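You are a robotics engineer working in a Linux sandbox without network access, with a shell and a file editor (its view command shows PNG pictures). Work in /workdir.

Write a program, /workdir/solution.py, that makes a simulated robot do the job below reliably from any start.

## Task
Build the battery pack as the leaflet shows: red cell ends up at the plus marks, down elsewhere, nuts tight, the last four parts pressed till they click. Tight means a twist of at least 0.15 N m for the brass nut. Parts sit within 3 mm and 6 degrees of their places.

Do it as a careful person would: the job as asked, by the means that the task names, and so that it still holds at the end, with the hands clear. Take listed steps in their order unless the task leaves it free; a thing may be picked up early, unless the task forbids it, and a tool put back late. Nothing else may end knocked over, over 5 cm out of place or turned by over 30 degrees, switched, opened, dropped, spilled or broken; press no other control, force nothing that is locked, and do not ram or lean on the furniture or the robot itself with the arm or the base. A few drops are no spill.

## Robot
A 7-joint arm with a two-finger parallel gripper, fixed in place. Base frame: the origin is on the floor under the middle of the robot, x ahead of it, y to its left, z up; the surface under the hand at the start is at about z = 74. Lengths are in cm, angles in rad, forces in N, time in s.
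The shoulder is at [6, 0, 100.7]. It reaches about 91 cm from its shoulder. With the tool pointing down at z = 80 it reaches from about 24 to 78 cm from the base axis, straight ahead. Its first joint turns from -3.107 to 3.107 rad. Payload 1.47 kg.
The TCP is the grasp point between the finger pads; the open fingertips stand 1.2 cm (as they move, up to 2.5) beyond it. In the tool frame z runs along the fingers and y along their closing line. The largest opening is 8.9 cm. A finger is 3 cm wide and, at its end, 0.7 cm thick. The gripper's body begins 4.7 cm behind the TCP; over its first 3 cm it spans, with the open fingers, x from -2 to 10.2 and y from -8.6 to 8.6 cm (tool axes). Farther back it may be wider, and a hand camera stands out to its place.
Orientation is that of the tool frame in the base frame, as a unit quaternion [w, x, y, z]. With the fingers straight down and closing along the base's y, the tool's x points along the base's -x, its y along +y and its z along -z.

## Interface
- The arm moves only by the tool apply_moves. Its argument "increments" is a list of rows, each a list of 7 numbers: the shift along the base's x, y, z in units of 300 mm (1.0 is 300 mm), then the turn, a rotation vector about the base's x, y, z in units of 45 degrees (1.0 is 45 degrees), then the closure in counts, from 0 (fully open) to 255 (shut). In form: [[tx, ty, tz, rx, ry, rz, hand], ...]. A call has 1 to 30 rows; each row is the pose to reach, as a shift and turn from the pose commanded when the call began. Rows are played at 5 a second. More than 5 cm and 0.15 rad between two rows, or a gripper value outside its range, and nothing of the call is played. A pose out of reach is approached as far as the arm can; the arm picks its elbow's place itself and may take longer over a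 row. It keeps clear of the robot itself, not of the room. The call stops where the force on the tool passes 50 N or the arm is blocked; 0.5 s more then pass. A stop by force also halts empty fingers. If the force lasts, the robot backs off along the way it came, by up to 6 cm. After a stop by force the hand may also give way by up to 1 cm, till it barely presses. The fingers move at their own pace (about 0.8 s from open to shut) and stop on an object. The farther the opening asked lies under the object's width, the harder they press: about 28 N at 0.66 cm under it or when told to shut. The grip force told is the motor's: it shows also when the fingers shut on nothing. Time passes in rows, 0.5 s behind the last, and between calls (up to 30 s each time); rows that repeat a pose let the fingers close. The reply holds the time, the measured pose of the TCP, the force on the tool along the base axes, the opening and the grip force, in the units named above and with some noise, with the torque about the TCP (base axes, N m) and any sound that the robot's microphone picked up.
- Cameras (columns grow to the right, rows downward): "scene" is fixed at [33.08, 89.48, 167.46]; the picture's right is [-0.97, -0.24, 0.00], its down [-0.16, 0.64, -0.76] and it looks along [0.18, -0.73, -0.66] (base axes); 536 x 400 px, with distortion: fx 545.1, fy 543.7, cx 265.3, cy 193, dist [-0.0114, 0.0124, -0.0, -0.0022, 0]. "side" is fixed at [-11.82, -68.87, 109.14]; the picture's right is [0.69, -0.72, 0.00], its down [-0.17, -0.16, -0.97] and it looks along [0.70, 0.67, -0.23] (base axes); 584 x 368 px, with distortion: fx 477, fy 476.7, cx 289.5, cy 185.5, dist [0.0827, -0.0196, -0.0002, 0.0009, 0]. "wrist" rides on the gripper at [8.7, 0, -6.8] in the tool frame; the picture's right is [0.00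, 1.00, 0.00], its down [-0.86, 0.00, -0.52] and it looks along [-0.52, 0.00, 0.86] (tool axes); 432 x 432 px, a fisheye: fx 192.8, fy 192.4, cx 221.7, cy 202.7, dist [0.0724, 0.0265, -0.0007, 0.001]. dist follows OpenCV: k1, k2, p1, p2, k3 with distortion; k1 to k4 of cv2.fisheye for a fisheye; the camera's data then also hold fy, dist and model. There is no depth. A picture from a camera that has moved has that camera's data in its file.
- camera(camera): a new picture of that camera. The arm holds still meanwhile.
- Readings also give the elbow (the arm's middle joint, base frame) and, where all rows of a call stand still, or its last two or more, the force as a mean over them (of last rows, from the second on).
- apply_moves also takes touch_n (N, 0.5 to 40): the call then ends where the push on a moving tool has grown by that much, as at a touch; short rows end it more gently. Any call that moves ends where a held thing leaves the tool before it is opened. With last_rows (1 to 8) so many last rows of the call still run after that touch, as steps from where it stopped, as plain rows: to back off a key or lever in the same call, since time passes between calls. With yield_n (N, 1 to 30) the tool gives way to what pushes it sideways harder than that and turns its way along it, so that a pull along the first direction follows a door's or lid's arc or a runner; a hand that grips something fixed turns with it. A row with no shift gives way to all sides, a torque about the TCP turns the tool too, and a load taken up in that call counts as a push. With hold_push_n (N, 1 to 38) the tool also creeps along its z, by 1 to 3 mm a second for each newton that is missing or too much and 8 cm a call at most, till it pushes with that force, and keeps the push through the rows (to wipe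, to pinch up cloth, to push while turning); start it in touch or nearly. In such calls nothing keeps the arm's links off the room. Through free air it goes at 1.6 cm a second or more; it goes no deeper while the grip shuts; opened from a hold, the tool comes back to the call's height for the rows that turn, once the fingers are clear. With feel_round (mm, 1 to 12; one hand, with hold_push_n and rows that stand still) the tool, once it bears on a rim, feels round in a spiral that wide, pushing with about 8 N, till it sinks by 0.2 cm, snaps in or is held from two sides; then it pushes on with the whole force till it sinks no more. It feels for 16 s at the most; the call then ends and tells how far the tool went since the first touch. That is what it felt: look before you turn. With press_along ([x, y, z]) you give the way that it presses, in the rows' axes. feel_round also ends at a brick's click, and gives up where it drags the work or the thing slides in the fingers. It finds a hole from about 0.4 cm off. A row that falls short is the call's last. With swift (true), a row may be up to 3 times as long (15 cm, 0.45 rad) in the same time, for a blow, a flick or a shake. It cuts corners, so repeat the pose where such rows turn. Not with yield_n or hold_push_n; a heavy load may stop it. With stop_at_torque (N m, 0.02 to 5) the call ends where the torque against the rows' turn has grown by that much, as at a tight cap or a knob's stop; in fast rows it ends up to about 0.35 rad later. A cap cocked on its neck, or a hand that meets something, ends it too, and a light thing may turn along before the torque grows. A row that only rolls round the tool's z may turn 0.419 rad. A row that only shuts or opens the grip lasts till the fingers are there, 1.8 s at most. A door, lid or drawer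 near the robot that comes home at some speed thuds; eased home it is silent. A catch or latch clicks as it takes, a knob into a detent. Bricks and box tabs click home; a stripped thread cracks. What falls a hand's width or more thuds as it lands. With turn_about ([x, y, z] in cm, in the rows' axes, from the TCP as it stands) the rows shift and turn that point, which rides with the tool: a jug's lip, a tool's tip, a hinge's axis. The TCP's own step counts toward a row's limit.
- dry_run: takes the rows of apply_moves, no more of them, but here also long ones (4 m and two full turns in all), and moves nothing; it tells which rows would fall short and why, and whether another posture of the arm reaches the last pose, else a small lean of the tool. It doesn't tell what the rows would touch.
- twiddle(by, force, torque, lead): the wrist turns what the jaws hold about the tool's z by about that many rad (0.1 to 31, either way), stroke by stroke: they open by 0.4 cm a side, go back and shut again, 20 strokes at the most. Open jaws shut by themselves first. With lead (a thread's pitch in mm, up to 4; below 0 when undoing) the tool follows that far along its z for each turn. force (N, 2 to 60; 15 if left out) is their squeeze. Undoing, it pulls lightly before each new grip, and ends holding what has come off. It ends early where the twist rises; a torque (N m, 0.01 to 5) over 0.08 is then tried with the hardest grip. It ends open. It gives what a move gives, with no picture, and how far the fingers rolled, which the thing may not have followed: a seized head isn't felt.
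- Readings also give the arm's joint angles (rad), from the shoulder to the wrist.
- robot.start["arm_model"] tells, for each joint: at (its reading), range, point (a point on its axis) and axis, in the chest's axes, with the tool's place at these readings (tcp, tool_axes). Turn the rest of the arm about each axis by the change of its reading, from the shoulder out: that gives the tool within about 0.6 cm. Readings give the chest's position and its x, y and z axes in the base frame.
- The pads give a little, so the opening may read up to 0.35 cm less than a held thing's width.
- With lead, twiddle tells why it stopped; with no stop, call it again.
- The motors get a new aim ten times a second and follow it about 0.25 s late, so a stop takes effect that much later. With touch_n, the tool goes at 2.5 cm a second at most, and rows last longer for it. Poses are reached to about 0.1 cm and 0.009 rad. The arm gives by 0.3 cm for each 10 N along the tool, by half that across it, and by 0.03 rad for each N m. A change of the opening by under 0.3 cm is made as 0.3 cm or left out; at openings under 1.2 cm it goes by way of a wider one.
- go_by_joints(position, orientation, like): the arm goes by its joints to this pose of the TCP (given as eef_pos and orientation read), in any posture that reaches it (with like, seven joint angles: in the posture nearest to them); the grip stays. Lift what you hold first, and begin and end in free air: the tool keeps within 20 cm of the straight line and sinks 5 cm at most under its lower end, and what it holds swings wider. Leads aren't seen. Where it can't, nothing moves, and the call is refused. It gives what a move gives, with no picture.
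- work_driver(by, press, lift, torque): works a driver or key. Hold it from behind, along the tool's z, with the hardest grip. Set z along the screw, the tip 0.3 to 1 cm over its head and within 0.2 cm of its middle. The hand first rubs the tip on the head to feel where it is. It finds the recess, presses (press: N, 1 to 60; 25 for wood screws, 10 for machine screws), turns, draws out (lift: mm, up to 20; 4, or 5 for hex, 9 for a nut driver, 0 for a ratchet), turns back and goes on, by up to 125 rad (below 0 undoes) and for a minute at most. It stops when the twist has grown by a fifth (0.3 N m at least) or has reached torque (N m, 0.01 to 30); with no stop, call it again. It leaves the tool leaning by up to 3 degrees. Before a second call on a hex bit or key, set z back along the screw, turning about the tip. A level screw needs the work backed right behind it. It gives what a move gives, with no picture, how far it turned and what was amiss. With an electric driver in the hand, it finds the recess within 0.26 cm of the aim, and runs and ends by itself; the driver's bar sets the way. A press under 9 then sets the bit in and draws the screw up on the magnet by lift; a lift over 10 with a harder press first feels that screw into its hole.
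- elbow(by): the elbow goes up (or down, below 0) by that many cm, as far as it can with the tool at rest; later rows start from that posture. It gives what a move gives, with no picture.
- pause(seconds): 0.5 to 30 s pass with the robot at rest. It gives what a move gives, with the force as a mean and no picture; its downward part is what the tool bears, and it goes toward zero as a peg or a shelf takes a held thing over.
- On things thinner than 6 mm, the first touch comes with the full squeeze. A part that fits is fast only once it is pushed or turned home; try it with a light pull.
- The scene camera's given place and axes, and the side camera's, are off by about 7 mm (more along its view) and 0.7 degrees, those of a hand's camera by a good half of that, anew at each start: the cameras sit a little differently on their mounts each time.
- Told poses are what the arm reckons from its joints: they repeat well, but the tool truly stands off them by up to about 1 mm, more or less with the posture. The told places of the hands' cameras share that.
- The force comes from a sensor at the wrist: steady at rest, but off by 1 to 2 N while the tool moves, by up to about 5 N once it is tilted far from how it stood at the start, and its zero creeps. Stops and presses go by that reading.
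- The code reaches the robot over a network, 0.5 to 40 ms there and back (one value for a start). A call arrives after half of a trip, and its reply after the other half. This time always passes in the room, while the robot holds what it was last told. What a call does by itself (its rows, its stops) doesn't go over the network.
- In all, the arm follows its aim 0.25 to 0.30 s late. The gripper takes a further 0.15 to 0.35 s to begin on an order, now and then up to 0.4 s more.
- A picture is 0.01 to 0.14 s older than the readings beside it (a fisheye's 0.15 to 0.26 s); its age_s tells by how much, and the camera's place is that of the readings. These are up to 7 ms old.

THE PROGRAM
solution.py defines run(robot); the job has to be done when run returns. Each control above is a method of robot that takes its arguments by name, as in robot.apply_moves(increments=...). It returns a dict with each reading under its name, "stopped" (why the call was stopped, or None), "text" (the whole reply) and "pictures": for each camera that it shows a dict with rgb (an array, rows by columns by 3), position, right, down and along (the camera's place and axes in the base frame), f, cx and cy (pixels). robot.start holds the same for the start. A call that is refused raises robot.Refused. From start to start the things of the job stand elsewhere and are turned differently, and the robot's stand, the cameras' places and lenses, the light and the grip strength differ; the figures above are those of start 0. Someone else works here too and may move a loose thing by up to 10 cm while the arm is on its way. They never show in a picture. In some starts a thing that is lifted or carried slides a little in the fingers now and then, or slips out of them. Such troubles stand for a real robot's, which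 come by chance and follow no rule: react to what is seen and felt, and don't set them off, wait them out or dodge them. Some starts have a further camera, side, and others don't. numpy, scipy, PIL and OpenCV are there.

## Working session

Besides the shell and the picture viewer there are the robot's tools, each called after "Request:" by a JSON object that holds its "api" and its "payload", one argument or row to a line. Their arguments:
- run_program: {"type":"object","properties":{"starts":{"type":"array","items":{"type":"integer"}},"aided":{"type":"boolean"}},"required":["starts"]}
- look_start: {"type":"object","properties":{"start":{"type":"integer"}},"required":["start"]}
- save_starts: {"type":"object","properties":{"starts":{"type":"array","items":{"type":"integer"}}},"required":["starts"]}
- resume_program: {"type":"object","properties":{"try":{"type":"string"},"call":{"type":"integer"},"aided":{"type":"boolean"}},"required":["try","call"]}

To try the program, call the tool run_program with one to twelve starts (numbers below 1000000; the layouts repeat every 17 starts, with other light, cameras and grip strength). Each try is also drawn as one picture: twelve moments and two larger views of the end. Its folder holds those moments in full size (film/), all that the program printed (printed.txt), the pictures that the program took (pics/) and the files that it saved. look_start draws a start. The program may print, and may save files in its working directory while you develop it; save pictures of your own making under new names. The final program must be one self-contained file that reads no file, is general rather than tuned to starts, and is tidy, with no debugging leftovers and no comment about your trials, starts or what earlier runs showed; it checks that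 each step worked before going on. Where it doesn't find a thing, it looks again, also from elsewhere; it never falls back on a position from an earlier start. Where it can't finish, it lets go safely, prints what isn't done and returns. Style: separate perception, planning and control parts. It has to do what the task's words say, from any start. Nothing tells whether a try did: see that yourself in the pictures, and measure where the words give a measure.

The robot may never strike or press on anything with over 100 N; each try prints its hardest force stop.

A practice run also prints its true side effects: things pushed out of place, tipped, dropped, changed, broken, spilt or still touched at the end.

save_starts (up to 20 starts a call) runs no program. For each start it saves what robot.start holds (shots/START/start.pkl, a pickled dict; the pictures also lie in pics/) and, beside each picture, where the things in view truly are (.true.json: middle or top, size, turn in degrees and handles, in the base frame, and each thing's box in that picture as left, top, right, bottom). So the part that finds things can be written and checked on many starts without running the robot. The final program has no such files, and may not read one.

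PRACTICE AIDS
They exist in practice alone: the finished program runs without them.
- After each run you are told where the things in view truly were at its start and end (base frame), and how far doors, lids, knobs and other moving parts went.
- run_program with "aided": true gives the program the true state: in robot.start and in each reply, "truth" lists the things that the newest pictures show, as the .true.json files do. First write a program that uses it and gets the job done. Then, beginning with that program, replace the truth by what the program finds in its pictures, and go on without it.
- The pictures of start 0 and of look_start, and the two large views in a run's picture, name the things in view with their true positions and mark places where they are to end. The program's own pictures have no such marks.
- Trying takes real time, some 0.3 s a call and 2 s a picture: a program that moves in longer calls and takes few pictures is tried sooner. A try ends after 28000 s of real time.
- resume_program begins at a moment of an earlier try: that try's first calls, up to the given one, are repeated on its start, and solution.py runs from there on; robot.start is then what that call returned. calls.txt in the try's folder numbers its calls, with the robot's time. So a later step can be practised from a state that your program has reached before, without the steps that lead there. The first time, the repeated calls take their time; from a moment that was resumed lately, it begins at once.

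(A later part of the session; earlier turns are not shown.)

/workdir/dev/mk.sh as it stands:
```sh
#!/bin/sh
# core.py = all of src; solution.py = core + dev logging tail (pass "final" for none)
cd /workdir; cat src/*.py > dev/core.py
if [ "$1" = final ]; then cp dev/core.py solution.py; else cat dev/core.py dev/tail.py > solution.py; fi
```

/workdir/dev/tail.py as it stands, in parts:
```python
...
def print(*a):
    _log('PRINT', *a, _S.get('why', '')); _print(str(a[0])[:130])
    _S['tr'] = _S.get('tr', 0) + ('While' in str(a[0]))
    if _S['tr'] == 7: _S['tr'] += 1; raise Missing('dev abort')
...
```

```bash
cd /workdir && cat src/35_scene.py src/40_plan.py src/45_grasp.py
```

```text
class Scene:
    """What is known of the bench: the holder, the loose and the seated parts, and what else is in the way."""

    CONVINCING = 0.42
    WORK_AREA = 41          # how far round the holder the kit is laid out

    def __init__(self, holder):
        self.holder, self.bench = holder, holder[2, 3]
        self.raster = Raster(holder, (-58, 58), (-44, 46), 0.2)
        self.parts = []
        self.hints = []         # finds that were too doubtful to count
        self.bumps = []         # where the fingertips were in each failed grip since the last good one
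        self.leaflet, self.clutter, self.bare = np.zeros((3, *self.raster.points.shape[:2]), np.float32)

    def loose(self, kind=None):
        return [part for part in self.parts if not part.seated and kind in (None, part.kind)]

    def usable(self, kind=None):
        """The loose parts that may be touched; a doubtful one outside the work area may be somebody else's."""
        return [part for part in self.loose(kind)
                if not part.suspect or norm(part.middle - self.holder[:3, 3]) < self.WORK_AREA]

    def things(self, without=None):
        return [(HOLDER, self.holder)] + [(p.kind.shape, p.pose) for p in self.parts if p is not without]

    def goal(self, seat):
        bases = {part.kind.name: part.pose for part in self.parts if part.seated}
        base = self.holder if seat.base == "holder" else bases[seat.base]
        return pose(base[:3, 3], about(Z, heading(base[:3, 0]))) @ seat.pose

    def heights(self, without=None):
        """The map of all that stands on the bench; a part that is left out may have something unseen under it."""
        points = np.vstack([apply(T, shape.fine_points) for shape, T in self.things(without)])
        heights = np.maximum(self.leaflet, self.raster.heap(points))
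        raised = without.points[:, 2].min() - self.bench if without and not without.kind.flat else 0
        return np.maximum(heights, self.raster.heap(without.points, 3).clip(0, raised)) if raised > 0.8 else heights

    def covers(self, part):
        """The loose parts that lie over a part."""
        def lies_over(other):
            offsets = other.points[:, None] - part.points
            rises = offsets[norm(offsets[..., :2], axis=-1) < 0.4][:, 2]
            return len(rises) > 3 and rises.mean() > 0.3
        return [other for other in self.loose() if other is not part and lies_over(other)]

    def survey(self, views, far=WORK_AREA + 1):
        """Take stock of the bench, so `far` round the holder."""
        coarse = Raster(self.raster.frame, (-58, 58), (-44, 46), 0.3)
        cells = coarse.cells(self.raster.points)
        self.leaflet = look_up(leaflet_heights(views, coarse), cells)
        self.hints = []
        self.update(views, self.holder[:3, 3], 100, far)
        self.clutter = look_up(relief(views, coarse, self.things()), cells)
        self.bare = look_up(colour_votes(views, coarse, "wood", 0), cells)

    def update(self, views, centre, near, far):
        """Follow the loose parts `near` the centre, and search as `far` from it for the missing ones."""
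        for part in self.loose():
            if norm(part.points[:, :2] - centre[:2], axis=1).min() < near:
                self.follow(views, part)
        for method in (search, search_strays):
            kinds = [kind for kind in KINDS.values() if self.lacks(kind)]
            for part in self.candidates(method, views, kinds, centre, far):
                if self.has_room(part):
                    (self.parts if self.lacks(part.kind) and part.score > self.CONVINCING else self.hints).append(part)

    def candidates(self, method, views, kinds, centre, far, without=None):
        """The finds of a search, the likeliest first."""
        raster = Raster(pose((*centre[:2], self.bench), self.holder[:3, :3]), (-far, far), (-far, far), 0.4)
        allowed = look_up(self.leaflet, self.raster.cells(raster.points)) < 1.5
        found = [part for kind in kinds for part in method(views, kind, raster, allowed, self.things(without))]
        return sorted((part for part in found if part.score > 0.2), key=lambda part: -part.score)

    def reconsider(self, views, part):
        """Try whether a part that was seen from afar lies in some quite other way, or is another part of its colour."""
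        known = fit_part(views, part.kind, part.pose, self.bench, self.things(part))
        kinds = [kind for kind in KINDS.values() if kind is part.kind or
                 known.score < 0.7 and kind.colours == part.kind.colours]
        fresh = self.candidates(search, views, kinds, part.middle, 2 * part.kind.shape.radius, part)
        best = max([known, *(p for p in fresh if p.distance(part) < 0)], key=lambda p: p.score)
        if best.kind is part.kind:
            part.pose = settle_side(views, best, self.bench, self.things(part)).pose
        else:
            self.parts.remove(part)

    def follow(self, views, part):
        """Bring a part's pose up to date, or forget the part if it is not there."""
        if len(nearest_views(views, part.middle)) < 2:
            return
        now = fit_either_way(views, part.kind, part.pose, self.bench, self.things(part))
        if now.score > self.CONVINCING:
            part.pose, part.score = now.pose, now.score
        elif now.evidence > 25:
            self.parts.remove(part)

    def follow_holder(self, views):
        """The holder has a little play in its jig."""
        fit = fit_shape(views, HOLDER_TOP, self.holder, [0.1, 0.1, 0, 0, 0, 0.01], (3, 2, 2), self.things()[1:])
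        if fit.score > 0.5:
            self.holder = fit.pose

    def lacks(self, kind):
        return sum(part.kind is kind and not part.suspect for part in self.parts) < kind.count

    def has_room(self, part):
        return all(part.distance(other) > (-0.05 if other.kind.colours == part.kind.colours else -0.3)
                   for other in self.parts)

    def part_in(self, seat):
        """The part that sits in a seat the right way round, pushed home or not, or None."""
        goal, kind = self.goal(seat), seat.kind
        for part in self.parts:
            shift = part.pose[:3, 3] - goal[:3, 3]
            if part.kind is kind and norm(shift[:2]) < 0.4 and -0.9 < shift[2] < seat.release + 0.4:
                if min(apart(part.pose @ twin, goal)[1] for twin in kind.twins) < 0.25:
                    return part
        return None


# ======================================================================================================
# Planning: where the arm can go
# ======================================================================================================


def downward(yaw):
    """The tool's orientation with the fingers straight down and the camera toward the heading `yaw`."""
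    return about(Z, yaw) @ about(X, np.pi)


def way_out(tool):
    """The steepest way up that slides the pads along what is between them."""
    return unit(Z - tool[2, 1] * tool[:3, 1])


def subdivide(poses, step, angle):
    """Poses along the straight lines through the given ones, without the first."""
    dense = []
    for a, b in zip(poses, poses[1:]):
        change, count = difference(b, a), max(1, int(np.ceil((apart(b, a) / (step, angle)).max())))
        dense += [moved(a, *np.split(change * i / count, 2)) for i in range(1, count + 1)]
    return dense


class Reach:
    """The arm's reach, and tool poses as stances: bearing, radius, height, side lean, outward lean, spin.

    The spin is that of the last joint, reversed. Ways are straight lines between stances, so they never
    cross the joint's end, where the camera would point at the robot.
    """

    def __init__(self, start):
        self.model = model = {name: np.array(values) for name, values in start["arm_model"].items()}
        self.chest = pose(start["chest position"], np.array(start["chest axes"]).T)
        shoulder, elbow, wrist = model["point"][[1, 3, 5]]
        self.shoulder = apply(self.chest, shoulder)
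        self.length = norm(elbow - shoulder) + norm(wrist - elbow)
        offset = model["tool_axes"] @ (wrist - model["tcp"])
        self.wrist_back, self.wrist_aside = -offset[2], norm(offset[:2])

    def pose_at(self, joints):
        """The tool's pose at these joint angles."""
        T, model = self.chest, self.model
        for point, axis, angle in zip(model["point"], model["axis"], joints - model["at"]):
            T = T @ pose(point, rot(axis * angle)) @ pose(-point)
        return T @ pose(model["tcp"], model["tool_axes"].T)

    def bearing(self, points):
        return heading(points - self.shoulder)

    def radius(self, points):
        return norm((points - self.shoulder)[..., :2], axis=-1)

    def stance(self, T):
        position = T[..., :3, 3]
        local = about(Z, -self.bearing(position)) @ T[..., :3, :3]
        lean = swing(-Z, local[..., 2])
        spin = heading((rot(-lean) @ local)[..., 0])
        return np.stack([self.bearing(position), self.radius(position), position[..., 2],
                         lean[..., 0], -lean[..., 1], spin], -1)

    def tool(self, bearing, radius, height, side=0.0, lean=0.0, spin=0.0):
        foot = pose(self.shoulder * (1, 1, 0), about(Z, bearing))
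        return foot @ pose((radius, 0, height), rot((side, -lean, 0)) @ downward(spin))

    def flange(self, T):
        """The point of the tool's axis that lies level with the wrist."""
        return T[..., :3, 3] - self.wrist_back * T[..., :3, 2]

    def wrist_points(self, T):
        """Points under the wrist, which stands off the tool's axis on the robot's side."""
        flange, axis = self.flange(T), T[..., :3, 2]
        inward = unit((self.shoulder - flange) * (1, 1, 0))
        wrist = flange + self.wrist_aside * unit(np.cross(np.cross(axis, inward), axis))
        ring = np.vstack([about(Z, np.arange(8) * np.pi / 4) @ vec(r, 0, z) for r, z in ((2.2, -5.5), (5, -3.5))])
        return np.concatenate([point[..., None, :] + ring for point in (flange, wrist)], -2)

    def spare(self, T):
        """By how much the arm could stretch farther."""
        out = self.flange(T) - self.shoulder
        along, across = (out * T[..., :3, 2]).sum(-1), norm(np.cross(out, T[..., :3, 2]), axis=-1)
        return self.length - np.hypot(along, across - self.wrist_aside)

    def effort(self, T):
        """How awkward poses are for the arm; infinite for those that it should not try.

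        When folded tight it swings its elbow out, for which the first joint has room only straight ahead.
        """
        bearing, radius, _, side, lean, spin = np.moveaxis(self.stance(T), -1, 0)
        tilt, wound, spare = np.hypot(side, lean), np.abs(spin) + np.abs(side), self.spare(T)
        stretched, folded = np.maximum(3 - spare, 0), np.maximum(spare - 34, 0) * np.clip(np.abs(bearing) / 0.5, 1, 2.6)
        cost = 1.5 * tilt ** 2 + side ** 2 + 0.015 * wound ** 3 + 0.25 * (stretched + folded)
        possible = (tilt < 1.06) & (wound < 2.6) & (stretched < 2.3) & (folded < 9) & (radius > 20)
        return np.where(possible, cost, np.inf)

    def plain_posture(self, T):
        """Joint angles with the elbow up and the tool straight down, at the bearing and near the spin of a pose."""
        bearing, *_, spin = self.stance(T)
        return vec(bearing, 0.07, 0, 1.75, 0, 1.32, -np.clip(spin, -2, 2))

    @staticmethod
    def bent_back(joints):
        """Whether the tool leans out beyond the line of the forearm; a straight way back might flip the wrist over."""
        return joints[5] < 0.15 or abs(joints[4]) > 1.4

    def unbending(self, joints):
        """The poses through which the joints go a stretch toward the plain posture."""
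        change = self.plain_posture(self.pose_at(joints)) - joints
        return [self.pose_at(joints + change * angle / np.abs(change).max()) for angle in np.arange(1, 7) * 0.12]

    def way(self, start, last_joint, goal):
        """Poses from the start, where the last joint has the given angle, to the goal."""
        a, b = self.stance(start), self.stance(goal)
        a[5] = wrap(a[5] + last_joint) - last_joint
        count = int(np.ceil(max(abs(b[0] - a[0]) / 0.25, norm(b[3:] - a[3:]) / 0.5, 1)))
        return [self.tool(*stance) for stance in np.linspace(a, b, count + 1)]


class Terrain:
    """The heights of all that the hand has to keep clear of."""

    def __init__(self, scene, reach, without=None):
        self.raster, self.reach, self.bench = scene.raster, reach, scene.bench
        heights = scene.heights(without)
        self.close, self.near, self.wide = (cv2.dilate(heights, disc(r / self.raster.step)) for r in (0.3, 0.8, 1.5))
        self.clutter = cv2.dilate(scene.clutter, disc(2))
        self.bumps = [self.raster.heap(tips + 0.2 * Z, 0.4) for tips in scene.bumps]
        self.ceiling = max([self.bench + 10] + [part.points[:, 2].max() for part in scene.parts]) + 1.5

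    def clearances(self, points, *maps):
        cells = self.raster.cells(points)
        return [points[..., 2] - self.bench - look_up(heights, cells) for heights in maps]

    def finger_cost(self, tools, fingers):
        points = apply(tools, fingers)
        close, near = self.clearances(points, self.close, self.near)
        clutter, *bumps = (np.sqrt((gaps < 0).sum(-1))
                           for gaps in self.clearances(points[..., :TIP_POINTS, :], self.clutter, *self.bumps))
        cost = 0.6 * np.clip(0.2 - near.min(-1), 0, 0.7) + 0.15 * clutter + 0.4 * sum(bumps)
        return np.where(close.min(-1) > 0.08, cost, np.inf)

    def body_clearance(self, tools):
        points = np.concatenate([apply(tools, HAND_BODY), self.reach.wrist_points(tools)], -2)
        return self.clearances(points, self.wide)[0].min(-1)

    def lifted(self, tool, load):
        """The pose raised till the hand, and the points that it carries, pass over everything."""
        points = apply(tool, load)
        need = max(self.ceiling - points[:, 2].min(), 1.5 - self.body_clearance(tool),
                   1.5 - self.clearances(points, self.wide)[0].min(), 0)
        return moved(tool, Z * need)


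# ======================================================================================================
# Planning: grips
# ======================================================================================================

TIP_POINTS = 56
EASY_COST = 4.3             # a plan that costs less is not worth bettering


@functools.cache
def grips_for(pinch):
    """Tool poses, in the part's frame, that take it by a pinch, and how poor a hold each one gives."""
    box, closing = pinch.box, np.eye(3)[pinch.axis]
    spans = [[0] if k == pinch.axis else (np.arange(36) + 0.5) / 36 - 0.5 for k in range(3)]
    face = np.stack(np.meshgrid(*spans), -1).reshape(-1, 3) * (box.high - box.low)
    grips, covers, costs = [], [], []
    for rotation in about(closing, np.arange(48) * np.pi / 24) @ np.c_[np.cross(Z, closing), closing, -Z]:
        across, _, along = (face @ rotation).T
        offset, depth = (a.reshape(-1, 1) for a in np.meshgrid(np.linspace(-1, 1, 17) * (across.max() + 0.8),
                                                               np.arange(0.25, 3.6, 0.11)))
        tip = along.min() + depth
        under = (np.abs(across - offset) < 1.5) & (along < tip) & (along > tip - 3)
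        centre = under @ across / under.sum(1).clip(1)
        places = np.hstack([offset, 0 * offset, tip - finger_reach(pinch.width)])
        grips.append(pose((box.low + box.high) / 2, rotation) @ pose(places))
        covers.append(under.mean(1))
        costs.append(0.3 * np.abs(centre - offset[:, 0]) + 0.12 * np.abs(centre) + 0.03 * depth[:, 0])
    grips, covers, costs = map(np.concatenate, (grips, covers, costs))
    useful = covers > 0.2 * covers.max()
    costs = pinch.cost + costs[useful] - 0.7 * np.log(covers[useful] / covers.max())
    return (pose(rotation=rot(pinch.rotvec)) @ grips[useful, None] @ TWO_WAYS).reshape(-1, 4, 4), costs.repeat(2)


@dataclass
class Plan:
    """How to take a part from where it is to a goal."""
    width: float
    pick: np.ndarray        # the tool's pose as it grips
    goal: np.ndarray        # the part's pose as it is let go
    cost: float
    seat: Seat = None       # the seat that the goal lies in, if any


class Planner:
    """Chooses ways, places to look from and grips."""

    def __init__(self, scene, reach):
        self.scene, self.reach = scene, reach

    def raised(self, way, load):
        """The poses along a way, raised till they pass over everything."""
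        terrain = Terrain(self.scene, self.reach)
        return [terrain.lifted(T, load) for T in [way[0], *subdivide(way, 3.9, 0.125)]]

    def outlooks(self, point, spins):
        """Poses from which the hand camera sees a point from all round."""
        height = max(Terrain(self.scene, self.reach).ceiling + 2.6, point[2] + 7)
        for lean in np.arange(0, 0.9, 0.08):
            radius = max(33, self.reach.radius(point) - (height - point[2]) * np.tan(lean))
            tools = [self.reach.tool(self.reach.bearing(point), radius, height, 0, lean, spin) for spin in spins]
            if self.reach.spare(tools[0]) > 2:
                return tools
        return []

    def to_seat(self, part, seat):
        """A plan that takes the part straight to its seat, or None. The case sags unless it hangs straight."""
        goals = moved(self.scene.goal(seat), Z * seat.release) @ part.kind.twins
        plan = self.cheapest(part, goals, np.zeros(len(goals)), 0.3 if part.kind.name == "case" else 1.06)
        return plan and replace(plan, seat=seat)

    def to_bench(self, part, upright=UPRIGHT):
        """Yield plans that set the part on a free spot: level, lying in various directions, or corner first.

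        The fuse cannot stand on its blades, nor a cell on its red end.
        """
        kind, spots, level = part.kind, self.free_spots(part), OVERTURNED if part.overturned else UPRIGHT
        choices = [[level]] if kind.name != "fuse" and upright[2, 2] > 0 else []
        choices += [[rest, rest.T] for rest in kind.rests if abs(rest[2, 2]) < 0.5]
        choices += [rot(0.18 * vec(X + Y, X - Y)) @ level] * kind.flat
        for rests in choices if spots else ():
            goals, costs = self.bench_goals(part, spots, rests, upright)
            for _ in range(1 if rests[0][2, 2] > 0.5 else 4):
                plan = self.cheapest(part, goals, costs, 1.0)
                if plan is None:
                    break
                yield plan
                same_spot = norm(goals[:, :3, 3] - plan.goal[:3, 3], axis=1) < 5
                lengthwise, _, topwise = (goals[:, :3, :3] * plan.goal[:3, :3]).sum(1).T
                same_way = (topwise if abs(plan.goal[2, 2]) < 0.5 else np.abs(lengthwise)) > 0.6
                costs += same_way * np.where(same_spot, 20, 1.5)

    def tip_up(self, part):
        """A plan that turns a fallen part so far that it topples on toward upright when it is let go; or None."""
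        tilts = [tilt for tilt in part.kind.tipping if tilt < angle_between(part.pose[:3, 2], Z) - 0.5]
        spots = tilts and self.free_spots(part)
        if not spots:
            return None
        return self.cheapest(part, *self.bench_goals(part, spots, rot(max(tilts) * vec(X, -X, Y, -Y)), UPRIGHT), 1.06)

    def bench_goals(self, part, spots, rests, upright):
        """The part's poses on the spots, and their costs; if it lies, a slanted hand should get at its top."""
        terrain, home = Terrain(self.scene, self.reach, part), self.scene.holder[:3, :3]
        goals, costs = [], []
        for (spot, cost), spun, rest in itertools.product(spots, about(Z, np.arange(16) * np.pi / 8), rests):
            rotation = spun @ home @ rest
            points, top = part.kind.shape.points @ (rotation @ upright).T, rotation[:, 2]
            if abs(top[2]) < 0.1:
                tools = pose(spot + Z * np.ptp(points[:, 2]) + 0.7 * part.kind.shape.radius * top,
                             downward(heading(top)) @ rot(-0.7 * Y)) @ TWO_WAYS
                cost += min(self.reach.effort(tools) + 5 * (terrain.body_clearance(moved(tools, 2 * Z)) < 0.5))
            goals.append(pose(spot - (*middle_of(points)[:2], points[:, 2].min()), rotation @ upright))
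            costs.append(cost + 0.15 * norm(rotvec_of(rotation @ home.T)))
        return np.array(goals), np.array(costs)

    def next_step(self, part, seat, depth=2):
        """A plan that takes the part to its seat, or the first of up to `depth` that make that easier; or None."""
        direct, now, options = self.to_seat(part, seat) or self.tip_up(part), part.pose, []
        worthwhile = np.inf if direct is None else direct.cost - 1 if direct.seat else 0
        for step in self.to_bench(part, seat.pose[:3, :3]) if depth and worthwhile > EASY_COST else ():
            part.pose = step.goal
            sequel = self.next_step(part, seat, 0 if direct or options and options[0][1].seat else depth - 1)
            part.pose = now
            if sequel and sequel.cost < worthwhile:
                options.append((replace(step, cost=step.cost + sequel.cost), sequel))
                if sequel.cost < EASY_COST or part.overturned:
                    break
        return min((step for step, _ in options), key=lambda step: step.cost, default=direct)

    def free_spots(self, part):
        """A few points with room for the part around them, well within the bench's edge, and how unhandy each is."""
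        scene, raster = self.scene, self.scene.raster
        bench = (filled(scene.bare > 0.3) > 0) | (raster.heap(part.points + Z, 1.0) > 0)
        clutter = cv2.blur(np.float32(scene.clutter > 0), (15, 15)) > 0.25
        room = raster.depth(bench & ~clutter & (scene.heights(part) == 0)) - part.kind.shape.radius
        costs = (0.125 * np.maximum(4 - room, 0) + 0.03 * np.maximum(22 - raster.depth(bench), 0) +
                 0.02 * np.abs(self.reach.radius(raster.points) - 50) +
                 0.005 * norm(raster.points - part.middle, axis=-1))
        return [(raster.place(cell)[:3, 3], costs[cell[::-1]])
                for cell in peaks(np.float32((4 - costs) * (room > 0)), 10 / raster.step, 0.1, 3)]

    def cheapest(self, part, goals, goal_costs, most_tilt):
        """The best plan that takes the part to one of the goals, where the tool leans by `most_tilt` at most."""
        terrain = Terrain(self.scene, self.reach, part)
        starts = part.pose @ part.kind.twins
        stations = [(starts, np.zeros(len(starts)), 1.06), (goals, goal_costs, most_tilt)]
        best, height = None, terrain.ceiling + 3 + min(5, 1.3 * part.kind.shape.radius)

        def bound():
            return best.cost if best else np.inf

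        for pinch in part.kind.pinches:
            fingers = finger_points(pinch.width)
            hand = np.vstack([fingers, fingers - 0.25 * Z, HAND_BODY])
            for grip, cost, tables in self.promising(pinch, stations, terrain, height, bound):
                if part.kind.shape.distance(apply(grip, hand)).min() < 0.1:
                    continue
                choices = []
                for (poses, _, _), table in zip(stations, tables):
                    tools = poses[np.isfinite(table)] @ grip
                    table[np.isfinite(table)] += np.where(terrain.body_clearance(tools) > 0.7,
                                                          terrain.finger_cost(tools, fingers), np.inf)
                    choices.append(poses[table.argmin()])
                    cost += table.min()
                if cost < bound():
                    best = Plan(pinch.width, choices[0] @ grip, choices[1] @ inv(choices[0]) @ part.pose, cost)
        return best

    def promising(self, pinch, stations, terrain, height, bound):
        """Yield the grips that may cost less than `bound()`, with their cost and the arm's effort at each pose.

        The arm must also reach each pose when it is raised to the carrying `height`.
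        """
        grips, costs = grips_for(pinch)
        least = costs.copy()
        for poses, extra, most_tilt in stations:
            tilt = np.arccos(np.clip(-(grips[:, :3, 2] @ poses[:, 2, :3].T).min(1), -1, 1))
            least += np.where(tilt < most_tilt, 1.5 * tilt ** 2 + extra.min(), np.inf)
        for batch in np.array_split(np.argsort(least), len(least) // 200):
            batch = batch[least[batch] < bound()]
            if not len(batch):
                return
            tables, rough = [], costs[batch]
            for poses, extra, _ in stations:
                tools = (poses @ grips[batch, None]).reshape(-1, 4, 4)
                aloft = pose(tools[:, :3, 3] * (1, 1, 0) + Z * height, tools[:, :3, :3])
                effort = np.where(self.reach.spare(aloft) > 0.5, self.reach.effort(tools), np.inf)
                tables.append(effort.reshape(len(batch), -1) + extra)
                tips = terrain.finger_cost(tools, finger_points(pinch.width)[:TIP_POINTS])
                rough = rough + (tables[-1] + tips.reshape(len(batch), -1)).min(1)
            for i in np.argsort(rough):
                if rough[i] < bound():
                    yield grips[batch[i]], costs[batch[i]], [table[i] for table in tables]
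```

```bash
cd /workdir && cat src/50_arm.py src/60_hand.py src/70_job.py
```

```text
# ======================================================================================================
# Control: the arm
# ======================================================================================================


class Trouble(Exception):
    """A step did not go as planned."""


class Missing(Exception):
    """A part is nowhere to be found."""


def closure_for(opening):
    return int(np.clip(round((9.0 - opening) / 0.0356), 0, 255)) if opening else 255


class Arm:
    """Moves to absolute poses and keeps the newest readings."""

    def __init__(self, robot):
        self.robot = robot
        self.mount = Mount()
        self.closure = 0
        self.clicks = 0
        self.note(robot.start)

    def note(self, reading):
        w, x, y, z = reading["orientation"]
        self.tool = pose(reading["eef_pos"], Rotation.from_quat([x, y, z, w]).as_matrix())
        self.opening = reading["gripper_width"]
        self.force = vec(*reading["contact_force"])
        self.joints = vec(*reading["joint angles"])
        self.clicks += any(sound in str(reading.get("heard")) for sound in ("snap", "click"))
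        return reading

    def call(self, control, **arguments):
        try:
            return self.note(getattr(self.robot, control)(**arguments))
        except self.robot.Refused as refusal:
            raise Trouble(f"{control} was refused: {refusal}") from refusal

    def play(self, changes, **options):
        """One call with rows of shift and turn; returns why it stopped, or None."""
        rows = [[*(c[:3] / 30).tolist(), *(c[3:] / (np.pi / 4)).tolist(), self.closure] for c in changes]
        return self.call("apply_moves", increments=rows, **options)["stopped"]

    def follow(self, waypoints, step=3.0, leeway=1, **options):
        """Go through the waypoints in straight lines, `step` cm a row; returns whether a touch ended that.

        On the way, the arm may fall short by `leeway` times as much as at the end.
        """
        poses = subdivide([self.tool, *waypoints], step, 0.13)
        while poses:
            rows = subdivide([self.tool, *poses[:25]], 4.5, 0.145)
            stopped = self.play([difference(T, self.tool) for T in rows], **options)
            if stopped and "as much as was asked" in stopped:
                return True
            misses = [(apart(T, self.tool) / (0.7, 0.05)).max() for T in poses[:25]]
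            reached = len(misses) - 1 if misses[-1] < 1 else np.argmin(misses)
            poses = poses[reached + 1:]
            if stopped or misses[reached] > (leeway if poses else 1):
                raise Trouble(stopped or "the arm fell short of its aim")
        return False

    def feel_to(self, T, step=0.1):
        """Go slowly toward a pose; returns whether something was touched on the way."""
        return self.follow([T], step, touch_n=4)

    def settle(self, T):
        """Take out the small error that is left after a move."""
        for _ in range(3):
            if (apart(T, self.tool) < (0.055, 0.006)).all():
                return
            self.follow([T])

    def take_posture(self, joints):
        """Bring the joints as near to these angles as the tool's present pose allows."""
        x, y, z, w = Rotation.from_matrix(self.tool[:3, :3]).as_quat().tolist()
        self.call("go_by_joints", position=self.tool[:3, 3].tolist(), orientation=[w, x, y, z], like=joints.tolist())

    def set_opening(self, opening):
        if closure_for(opening) != self.closure:
            self.closure = closure_for(opening)
            self.play([np.zeros(6)])

    def press(self, line, limit=42):
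        """Push straight down from a touch till something clicks or the force reaches the limit, and ease off.

        Under load the arm gives sideways too, so each step steers the tool back onto the pose `line`.
        """
        clicks, rest, start = self.clicks, self.force, self.tool
        drift, total = np.zeros(6), np.zeros(6)
        for count in range(16):
            load = self.force - rest
            if self.clicks > clicks or norm(load) > limit - 1.5:
                break
            error = (difference(line, self.tool) + np.r_[0.02 * load, 0, 0, 0]) * (1, 1, 0, 1, 1, 1)
            step = error + drift - np.r_[Z * min(0.35, 0.05 * (limit - norm(load))), 0, 0, 0]
            drift, total = drift + 0.5 * error * (count > 0), total + step
            if self.play([step]):
                return
        self.play([(difference(self.tool, start) - total) * share for share in (0.25, 0.5, 0.75, 1)])

    def twiddle(self, angle, torque):
        reply = self.call("twiddle", by=float(np.clip(angle, 0.1, 31)), force=15 if torque < 0.08 else 40,
                          torque=torque, lead=10 * THREAD_PITCH)
        self.closure = closure_for(self.opening)
        return reply

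    def withdraw(self):
        """Take the hand up and clear of the work."""
        with contextlib.suppress(Trouble):
            self.follow([moved(self.tool, Z * 12)])
            self.set_opening(FULL_OPENING)

    def look(self):
        self.call("pause", seconds=0.5)
        picture = self.robot.camera(camera="wrist")["pictures"]["wrist"]
        return View(picture, self.mount, self.tool, round(self.opening, 2))


# ======================================================================================================
# Control: looking around
# ======================================================================================================


class Lookout:
    """Takes the hand camera where it is needed, and keeps the scene up to date."""

    def __init__(self, arm, reach):
        self.arm, self.reach = arm, reach
        self.scene = self.planner = None

    def travel(self, goal, load=np.zeros((0, 3))):
        """Go over everything to above a pose; `load` holds the points of what is carried, in the tool's frame.

        As long as nothing is known of the bench, the goal has to lie high over it.
        """
        arm, reach = self.arm, self.reach
        load = np.vstack([finger_points(round(min(arm.opening, FULL_OPENING - GRIP_GAP), 1)), load])
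        for _ in range(10):
            direct = not reach.bent_back(arm.joints)
            way = reach.way(arm.tool, arm.joints[6], goal) if direct else [arm.tool, *reach.unbending(arm.joints)]
            raised = [moved(T, Z * max(0, goal[2, 3] - T[2, 3])) for T in way]
            arm.follow(self.planner.raised(way, load) if self.planner else raised, 4.0, leeway=5)
            if direct:
                return
        raise Trouble("the wrist stays bent back")

    def unwind(self, limit):
        """The first and third joint can wind up against each other, which shortens the reach; undo that."""
        for radius in (50, 40, 62):
            if abs(self.arm.joints[2]) > limit:
                plain = self.reach.plain_posture(self.arm.tool)
                with contextlib.suppress(Trouble):
                    self.travel(self.reach.tool(plain[0], radius, NOMINAL_BENCH + 28, spin=-plain[6]))
                    self.arm.take_posture(plain)

    def look_from(self, tools):
        views = []
        for tool in tools:
            self.unwind(1.0 if views else 0.6)
            self.travel(tool)
            views.append(self.arm.look())
        return views

    def sweep(self, holder, steps=2):
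        """Pictures of the whole bench around the holder."""
        bearing, height = self.reach.bearing(holder[:3, 3]), holder[2, 3] + 30
        return self.look_from(self.reach.tool(bearing + aside, radius, height, lean=lean)
                              for radius, lean, step in ((43, 0.12, 0.375), (56, 0.3, -0.35), (72, 0.35, 0.275))
                              for aside in step * np.arange(-steps, steps + 1))

    def circle(self, holder):
        """Pictures of the holder from all round."""
        tools = []
        for spin, tilt, height in ((0, 0, 24), (2.3, 0.3, 18), (0.8, 0.3, 17), (-0.8, 0, 17), (-2.3, 0.3, 17)):
            rotation = downward(self.reach.bearing(holder[:3, 3]) + spin) @ rot(Y * tilt)
            sight, camera = rotation @ vec(-0.35, 0, 0.93), rotation @ CAMERA_IN_TOOL[:3, 3]
            tools.append(pose(apply(holder, Z * 3) + sight * (height - 3 + camera[2]) / sight[2] - camera, rotation))
        return self.look_from(tools)

    def holder_guesses(self):
        """Yield where the hand camera sees the holder; it looks where the fixed cameras point to, then all round."""
        hints = [spot_holder(View(picture, Mount())) for name, picture in self.arm.robot.start["pictures"].items()
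                 if name != "wrist"]
        bearings = [self.reach.bearing(hint[:3, 3]) + vec(-0.4, 0.4, 0) for hint in hints if hint is not None]
        bearings.append(self.reach.bearing(self.arm.tool[:3, 3]) + vec(0, 0.5, 1, -0.5, -1))
        for bearing in np.concatenate(bearings):
            guess = confirm_holder(*self.look_from([self.reach.tool(bearing, 45, NOMINAL_BENCH + 30, lean=0.15)]))
            if guess is not None:
                yield guess

    def find_holder(self):
        """Find the holder, calibrate the hand camera on it, and take stock of the bench."""
        for guess in self.holder_guesses():
            views = self.sweep(guess)
            close = self.circle(guess)
            for holder in itertools.chain(map(confirm_holder, close), [guess]):
                if holder is not None:
                    holder = calibrate(close + views, holder)
                    if rate_shape(close, HOLDER, holder).score > 0.65:
                        self.scene = Scene(holder)
                        self.planner = Planner(self.scene, self.reach)
                        return self.scene.survey(close + views)
        raise Trouble("the holder was not found")

    def look_for(self, kind):
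        """Take stock of the bench anew and farther out, and then look closely at whatever resembles a missing part."""
        scene, known = self.scene, self.scene.loose(kind)
        scene.survey(self.sweep(scene.holder, steps=3), far=55)
        for part in scene.loose(kind):
            if part not in known:
                self.examine(part)
        spots = [hint.middle for hint in scene.hints if hint.kind is kind][:6] + [scene.holder[:3, 3]]
        for index, spot in enumerate(spots):
            if scene.lacks(kind) and all(norm((spot - earlier)[:2]) > 4 for earlier in spots[:index]):
                self.inspect(spot)

    def examine(self, part):
        """Look closely at a part before it is taken; returns whether it is still there."""
        if part in self.scene.parts:
            self.inspect(part.middle, part)
            part.proof = max(part.proof or 0, part.score)
        return part in self.scene.parts

    def inspect(self, point, doubted=None, around=6):
        """Look at a point from close by and all round; a `doubted` part is searched for afresh."""
        views = self.look_from(self.planner.outlooks(point, vec(-2, 0, 2) * np.copysign(1, self.arm.joints[6])))
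        if norm(point[:2] - self.scene.holder[:2, 3]) < 8:
            self.scene.follow_holder(views)
        if doubted is not None:
            self.scene.reconsider(views, doubted)
        self.scene.update(views, point, around, 15)


# ======================================================================================================
# Control: handling parts
# ======================================================================================================


class Handler:
    """Carries, inserts, presses and screws."""

    def __init__(self, lookout):
        self.lookout, self.arm, self.scene = lookout, lookout.arm, lookout.scene

    def transfer(self, part, plan):
        """Carry out a plan, and look at what came of it."""
        try:
            held = self.pick(part, plan)
            self.scene.parts.remove(part)
            try:
                self.place(part, held, plan.goal, plan.seat)
            except Trouble:
                if self.holds(plan.width):
                    self.put_back(part, held)
                raise
        finally:
            self.let_go()
        self.lookout.inspect(part.middle)

    def holds(self, width):
        """Whether the fingers are shut on a thing of this width; a thin one sinks deeper into the pads."""
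        return self.arm.closure == 255 and -0.3 < width - self.arm.opening < (0.3 if width > 1 else 0.45)

    def pick(self, part, plan):
        """Grip a part. Returns its pose in the tool's frame."""
        arm = self.arm
        arm.set_opening(plan.width + GRIP_GAP)
        standoff = moved(plan.pick, 2.5 * way_out(plan.pick))
        self.lookout.travel(standoff)
        if not arm.feel_to(standoff, 0.5):
            now = glance(arm.look(), part, self.scene.things(part))
            if now.count > 15 and (now.score < 0.3 or apart(now.pose, part.pose)[0] > 0.5):
                raise Trouble(f"the {part.kind.name} has moved")
            if arm.feel_to(plan.pick, 0.25):
                arm.follow([moved(arm.tool, 0.06 * Z)])
        tips = apply(arm.tool, finger_points(plan.width)[:TIP_POINTS])
        held = inv(arm.tool) @ part.pose
        held[1, 3] = (inv(plan.pick) @ part.pose)[1, 3]
        if apart(arm.tool, plan.pick)[0] < 0.35:
            arm.set_opening(0)
        if not self.holds(plan.width):
            self.scene.bumps.append(tips)
            raise Trouble(f"the fingers did not get hold of the {part.kind.name}")
        self.scene.bumps.clear()
        return held

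    def place(self, part, held, goal, seat):
        """Bring the held part to the goal, allowing for how it slides in the fingers."""
        arm, width = self.arm, self.arm.opening
        slide = grip_depth(part.kind, held, width)
        above = moved(goal, Z * (max(1.5, 0.5 + slide) + (seat.mouth - seat.release if seat else 1))) @ inv(held)
        self.lookout.travel(above, apply(moved(held, Z * slide), part.kind.shape.points))
        arm.feel_to(above, 0.5)
        for count, radius in ((1, 0), (1, 0), (6, 0.17), (10, 0.34)):
            now = fit_in_hand(arm.look(), part.kind, held)
            if not self.holds(width):
                raise Trouble(f"the {part.kind.name} has slipped out of the fingers")
            tools = moved(goal @ inv(now), about(Z, np.arange(count) * 2 * np.pi / count) @ X * radius)
            if any(self.insert(tool, seat) if seat else self.set_down(tool) for tool in tools):
                part.pose = moved(arm.tool @ now, -Z * (seat.drop if seat else 0))
                return self.scene.parts.append(part)
        raise Trouble(f"the {part.kind.name} does not go in")

    def put_back(self, part, held):
        """Set the held part down where it came from or, failing that, right where the hand is."""
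        width = self.arm.opening
        try:
            self.place(part, held, part.pose, None)
        except Trouble:
            if self.holds(width):
                self.arm.feel_to(moved(self.arm.tool, Z * (self.scene.bench - self.arm.tool[2, 3])), 0.4)

    def set_down(self, tool):
        """Lower the tool to a pose, or till the part stands on something."""
        if not self.arm.feel_to(moved(tool, Z * 2.1), 0.5):
            self.arm.settle(moved(tool, Z * 2.1))
            self.arm.feel_to(moved(tool, -Z * 0.15), 0.15)
        return True

    def insert(self, tool, seat):
        """Lower the tool to a pose; if the part lands on the seat's rim, lift it again and return False."""
        arm, height = self.arm, seat.mouth - seat.release
        above = moved(tool, Z * min(height + 0.4, arm.tool[2, 3] - tool[2, 3]))
        if not arm.feel_to(above, 0.4):
            arm.settle(above)
        if arm.feel_to(moved(tool, -Z * 0.1), 0.1 if height < 3 else 0.2) and seat.push:
            arm.press(arm.tool, seat.push)
        short = arm.tool[2, 3] - tool[2, 3]
        if short > 0.27:
            arm.follow([moved(arm.tool, Z * (0.4 + max(height - short, 0) * bool(seat.push)))])
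        return short <= 0.27

    def let_go(self):
        if self.arm.closure == 255:
            self.arm.set_opening(self.arm.opening + GRIP_GAP)
        self.arm.follow([moved(self.arm.tool, 2.5 * way_out(self.arm.tool))], 1.0)

    def reach_down(self, point, opening):
        """Bring the fingertips to just over a point of the pack; returns the tool's pose with them at that point."""
        self.arm.set_opening(opening)
        tool = pose(point + Z * finger_reach(opening), downward(heading(self.scene.holder[:3, 1])))
        self.lookout.travel(tool)
        if self.arm.feel_to(moved(tool, Z * 1.3), 0.5):
            raise Trouble("something is in the way over the pack")
        self.arm.settle(moved(tool, Z * 1.3))
        return tool

    def press(self, point):
        """Press a point with the shut fingers; returns whether something clicked."""
        clicks = self.arm.clicks
        tool = self.reach_down(point, 0)
        if self.arm.feel_to(moved(tool, -Z * 0.8), 0.15):
            self.arm.press(tool)
        self.arm.follow([moved(tool, Z * 2.5)], 1.0)
        return self.arm.clicks > clicks

    def screw(self, nut, angle, torque):
        """Turn a nut down for one spell, by `angle` at most; returns how far it went and whether it met the torque."""
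        tool = self.reach_down(nut.middle - Z * 0.35, 3.3)
        if self.arm.feel_to(tool, 0.25) and self.arm.tool[2, 3] > tool[2, 3] + 0.3:
            raise Trouble("the fingers do not get down beside the nut")
        reply = self.arm.twiddle(angle, torque)
        self.let_go()
        return reply["fingers rolled"], "torque asked for" in str(reply["stopped"])


# ======================================================================================================
# Control: the leaflet's steps
# ======================================================================================================


class Builder:
    """Works through the leaflet and checks each step before the next."""

    ATTEMPTS = 9

    def __init__(self, lookout):
        self.lookout, self.scene, self.planner = lookout, lookout.scene, lookout.planner
        self.handler = Handler(lookout)
        self.nuts = []

    def steps(self):
        steps = [(f"placing {seat.name}", functools.partial(self.seat, seat)) for seat in (*CELL_SEATS, PLATE_SEAT)]
        steps += [(f"screwing on {seat.name}", functools.partial(self.screw_on, seat)) for seat in NUT_SEATS]
        steps += [("tightening the nuts", self.tighten)]
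        return steps + [(f"clicking in {seat.name}", functools.partial(self.click_in, seat)) for seat in CLICK_SEATS]

    def seat(self, seat):
        """Bring a part into its seat, and return it once it is seen there."""
        for _ in range(self.ATTEMPTS):
            part = self.scene.part_in(seat)
            if part is not None:
                part.seated = True
                return part
            try:
                part = self.fetch(seat)
                self.advance(part, seat)
            except Trouble as trouble:
                print(f"While placing {seat.name}: {trouble}")
                if part is not None:
                    part.failures += 1
                self.lookout.inspect(vec(*self.lookout.arm.tool[:2, 3], self.scene.bench), around=12)
        raise Trouble(f"{seat.name} could not be placed")

    def fetch(self, seat):
        """The loose part that suits a seat best, freshly looked at. A fallen cell goes first, as it is in the way."""
        def awkwardness(part):
            uprightness = part.pose[:3, 2] @ seat.pose[:3, 2] if seat.kind.name == "cell" else 0
            distance = norm(part.middle - self.scene.holder[:3, 3])
            unfit = part.suspect or uprightness < -0.7
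            return distance + 100 * part.failures + 50 * (uprightness > 0.7) + 400 * unfit

        look_around = functools.partial(self.lookout.look_for, seat.kind)
        searches = [look_around, self.uncover, look_around]
        for _ in range(self.ATTEMPTS):
            part = min(self.scene.usable(seat.kind), key=awkwardness, default=None)
            if (part is None or awkwardness(part) > 300) and self.scene.lacks(seat.kind) and searches:
                searches.pop()()
            elif part is not None:
                last_resort = part.suspect
                if self.lookout.examine(part) and (last_resort or not part.suspect):
                    return part
        raise Missing(f"no {seat.kind.name} was found")

    def uncover(self):
        """Lay aside the parts that are propped up on something, which may be a missing part."""
        for part in self.scene.loose():
            if part.kind.flat and part.points[:, 2].max() > self.scene.bench + 2.1 and self.lookout.examine(part):
                self.lay_aside(part)

    def lay_aside(self, part):
        red_down = part.kind.name == "cell" and part.pose[2, 2] < -0.7
        plan, spot = next(self.planner.to_bench(part, OVERTURNED if red_down else UPRIGHT), None), part.middle
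        if plan is None:
            raise Trouble(f"the {part.kind.name} cannot be gripped")
        self.handler.transfer(part, plan)
        self.lookout.inspect(spot)

    def advance(self, part, seat):
        """Take the part to its seat, or to a spot from which that is easier, or clear the way to it."""
        blockers = self.scene.covers(part)
        if not blockers:
            plan = self.planner.next_step(part, seat)
            if plan:
                return self.handler.transfer(part, plan)
            blockers = sorted((p for p in self.scene.usable() if p is not part and p.distance(part) < 5),
                              key=part.distance)
        if not blockers:
            raise Trouble(f"the {part.kind.name} cannot be gripped")
        if self.lookout.examine(blockers[0]):
            self.lay_aside(blockers[0])

    def turn_nut(self, nut, angle, torque):
        """Turn a nut by the angle or till it meets the torque; returns how far it went and whether it met it."""
        total = 0.0
        for _ in range(self.ATTEMPTS):
            rolled, met = self.handler.screw(nut, angle - total, torque)
            total += rolled
            nut.pose[2, 3] = max(nut.pose[2, 3] - THREAD_PITCH * rolled / (2 * np.pi),
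                                 self.scene.bench + TIGHT_NUT_HEIGHT)
            if met or total > angle - 1.5:
                break
        return total, met

    def screw_on(self, seat):
        """Run a nut down to just over the plate; tightened alone, it would lever the plate off."""
        for _ in range(4):
            nut = self.seat(seat)
            gap = nut.middle[2] - self.scene.bench - TIGHT_NUT_HEIGHT
            if gap < 0.3:
                return self.nuts.append(nut)
            self.turn_nut(nut, 2 * np.pi * min(gap - 0.1, 0.5) / THREAD_PITCH, 0.05)
            nut.seated = False
            self.lookout.inspect(nut.middle)
        raise Trouble(f"{seat.name} does not take the thread")

    def tighten(self):
        """Snug both nuts, then tighten them in turn till both have met the torque in two rounds running."""
        for nut in self.nuts[::-1]:
            self.turn_nut(nut, 25, 0.05)
        met = []
        for _ in range(4):
            met += [self.turn_nut(nut, 12, TIGHT_TORQUE)[1] for nut in self.nuts]
            if met[-4:] == [True] * 4:
                return
        raise Trouble("the nuts do not get tight")

    def click_in(self, seat):
        for _ in range(3):
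            part = self.seat(seat)
            clicked = self.handler.press(apply(part.pose, seat.button))
            part.seated = False
            self.lookout.inspect(part.middle)
            if clicked and self.scene.part_in(seat):
                return self.seat(seat)
        raise Trouble(f"{seat.name} does not click")


def run(robot):
    arm = Arm(robot)
    lookout = Lookout(arm, Reach(robot.start))
    steps = [("the whole job", None)]
    try:
        lookout.find_holder()
        steps = Builder(lookout).steps()
        while steps:
            steps[0][1]()
            steps.pop(0)
        print("The battery pack is built.")
    except (Trouble, Missing) as trouble:
        print(f"Stopped: {trouble}. Not done: {', '.join(name for name, _ in steps)}.")
    arm.withdraw()
```

```bash
cd /workdir && sh dev/mk.sh final && awk 'length>120{print FILENAME": "FNR": "length}' solution.py; python -m pyflakes solution.py 2>&1 | head; python - <<'E'
import ast,re,collections
s=open('solution.py').read()
t=ast.parse(s)
names=set()
for n in ast.walk(t):
    if isinstance(n,(ast.FunctionDef,ast.ClassDef)): names.add(n.name)
for n in t.body:
    if isinstance(n,ast.Assign):
        for m in ast.walk(n):
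            if isinstance(m,ast.Name) and isinstance(m.ctx,ast.Store): names.add(m.id)
for n in sorted(names):
    if len(re.findall(r'\b'+n+r'\b',s))<2: print('unused',n)
import importlib.util
sp=importlib.util.spec_from_file_location('s','solution.py'); m=importlib.util.module_from_spec(sp); sp.loader.exec_module(m); print('import ok')
E
grep -n -i -E 'open\(|pickle|truth|trial|start [0-9]|debug' solution.py | head; free -m; df -h /workdir | tail -1; ps aux --sort=-rss | head -5 | cut -c1-150
```

```text
python3.13: No module named pyflakes
unused run
import ok
               total        used        free      shared  buff/cache   available
Mem:            3984         367        3560          13         277        3616
Swap:              0           0           0
/dev/vda        252G  2.2G   80G   3% /
USER       PID %CPU %MEM    VSZ   RSS TTY      STAT START   TIME COMMAND
root         1  0.6  0.3  64768 12736 ?        S<Ll 20:26   0:08 /process_api --firecracker-init --addr 0.0.0.0:2024 --max-ws-buffer-size 32768 --bloc
agent     1826  0.0  0.1   5652  4656 ?        Ss   20:28   0:00 bash /dev/fd/3
agent     2214  0.0  0.1   7112  4240 ?        R    20:49   0:00 ps aux --sort=-rss
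```

```bash
cd /workdir && cp solution.py dev/final_v1.py
```

```text
(no output)
```

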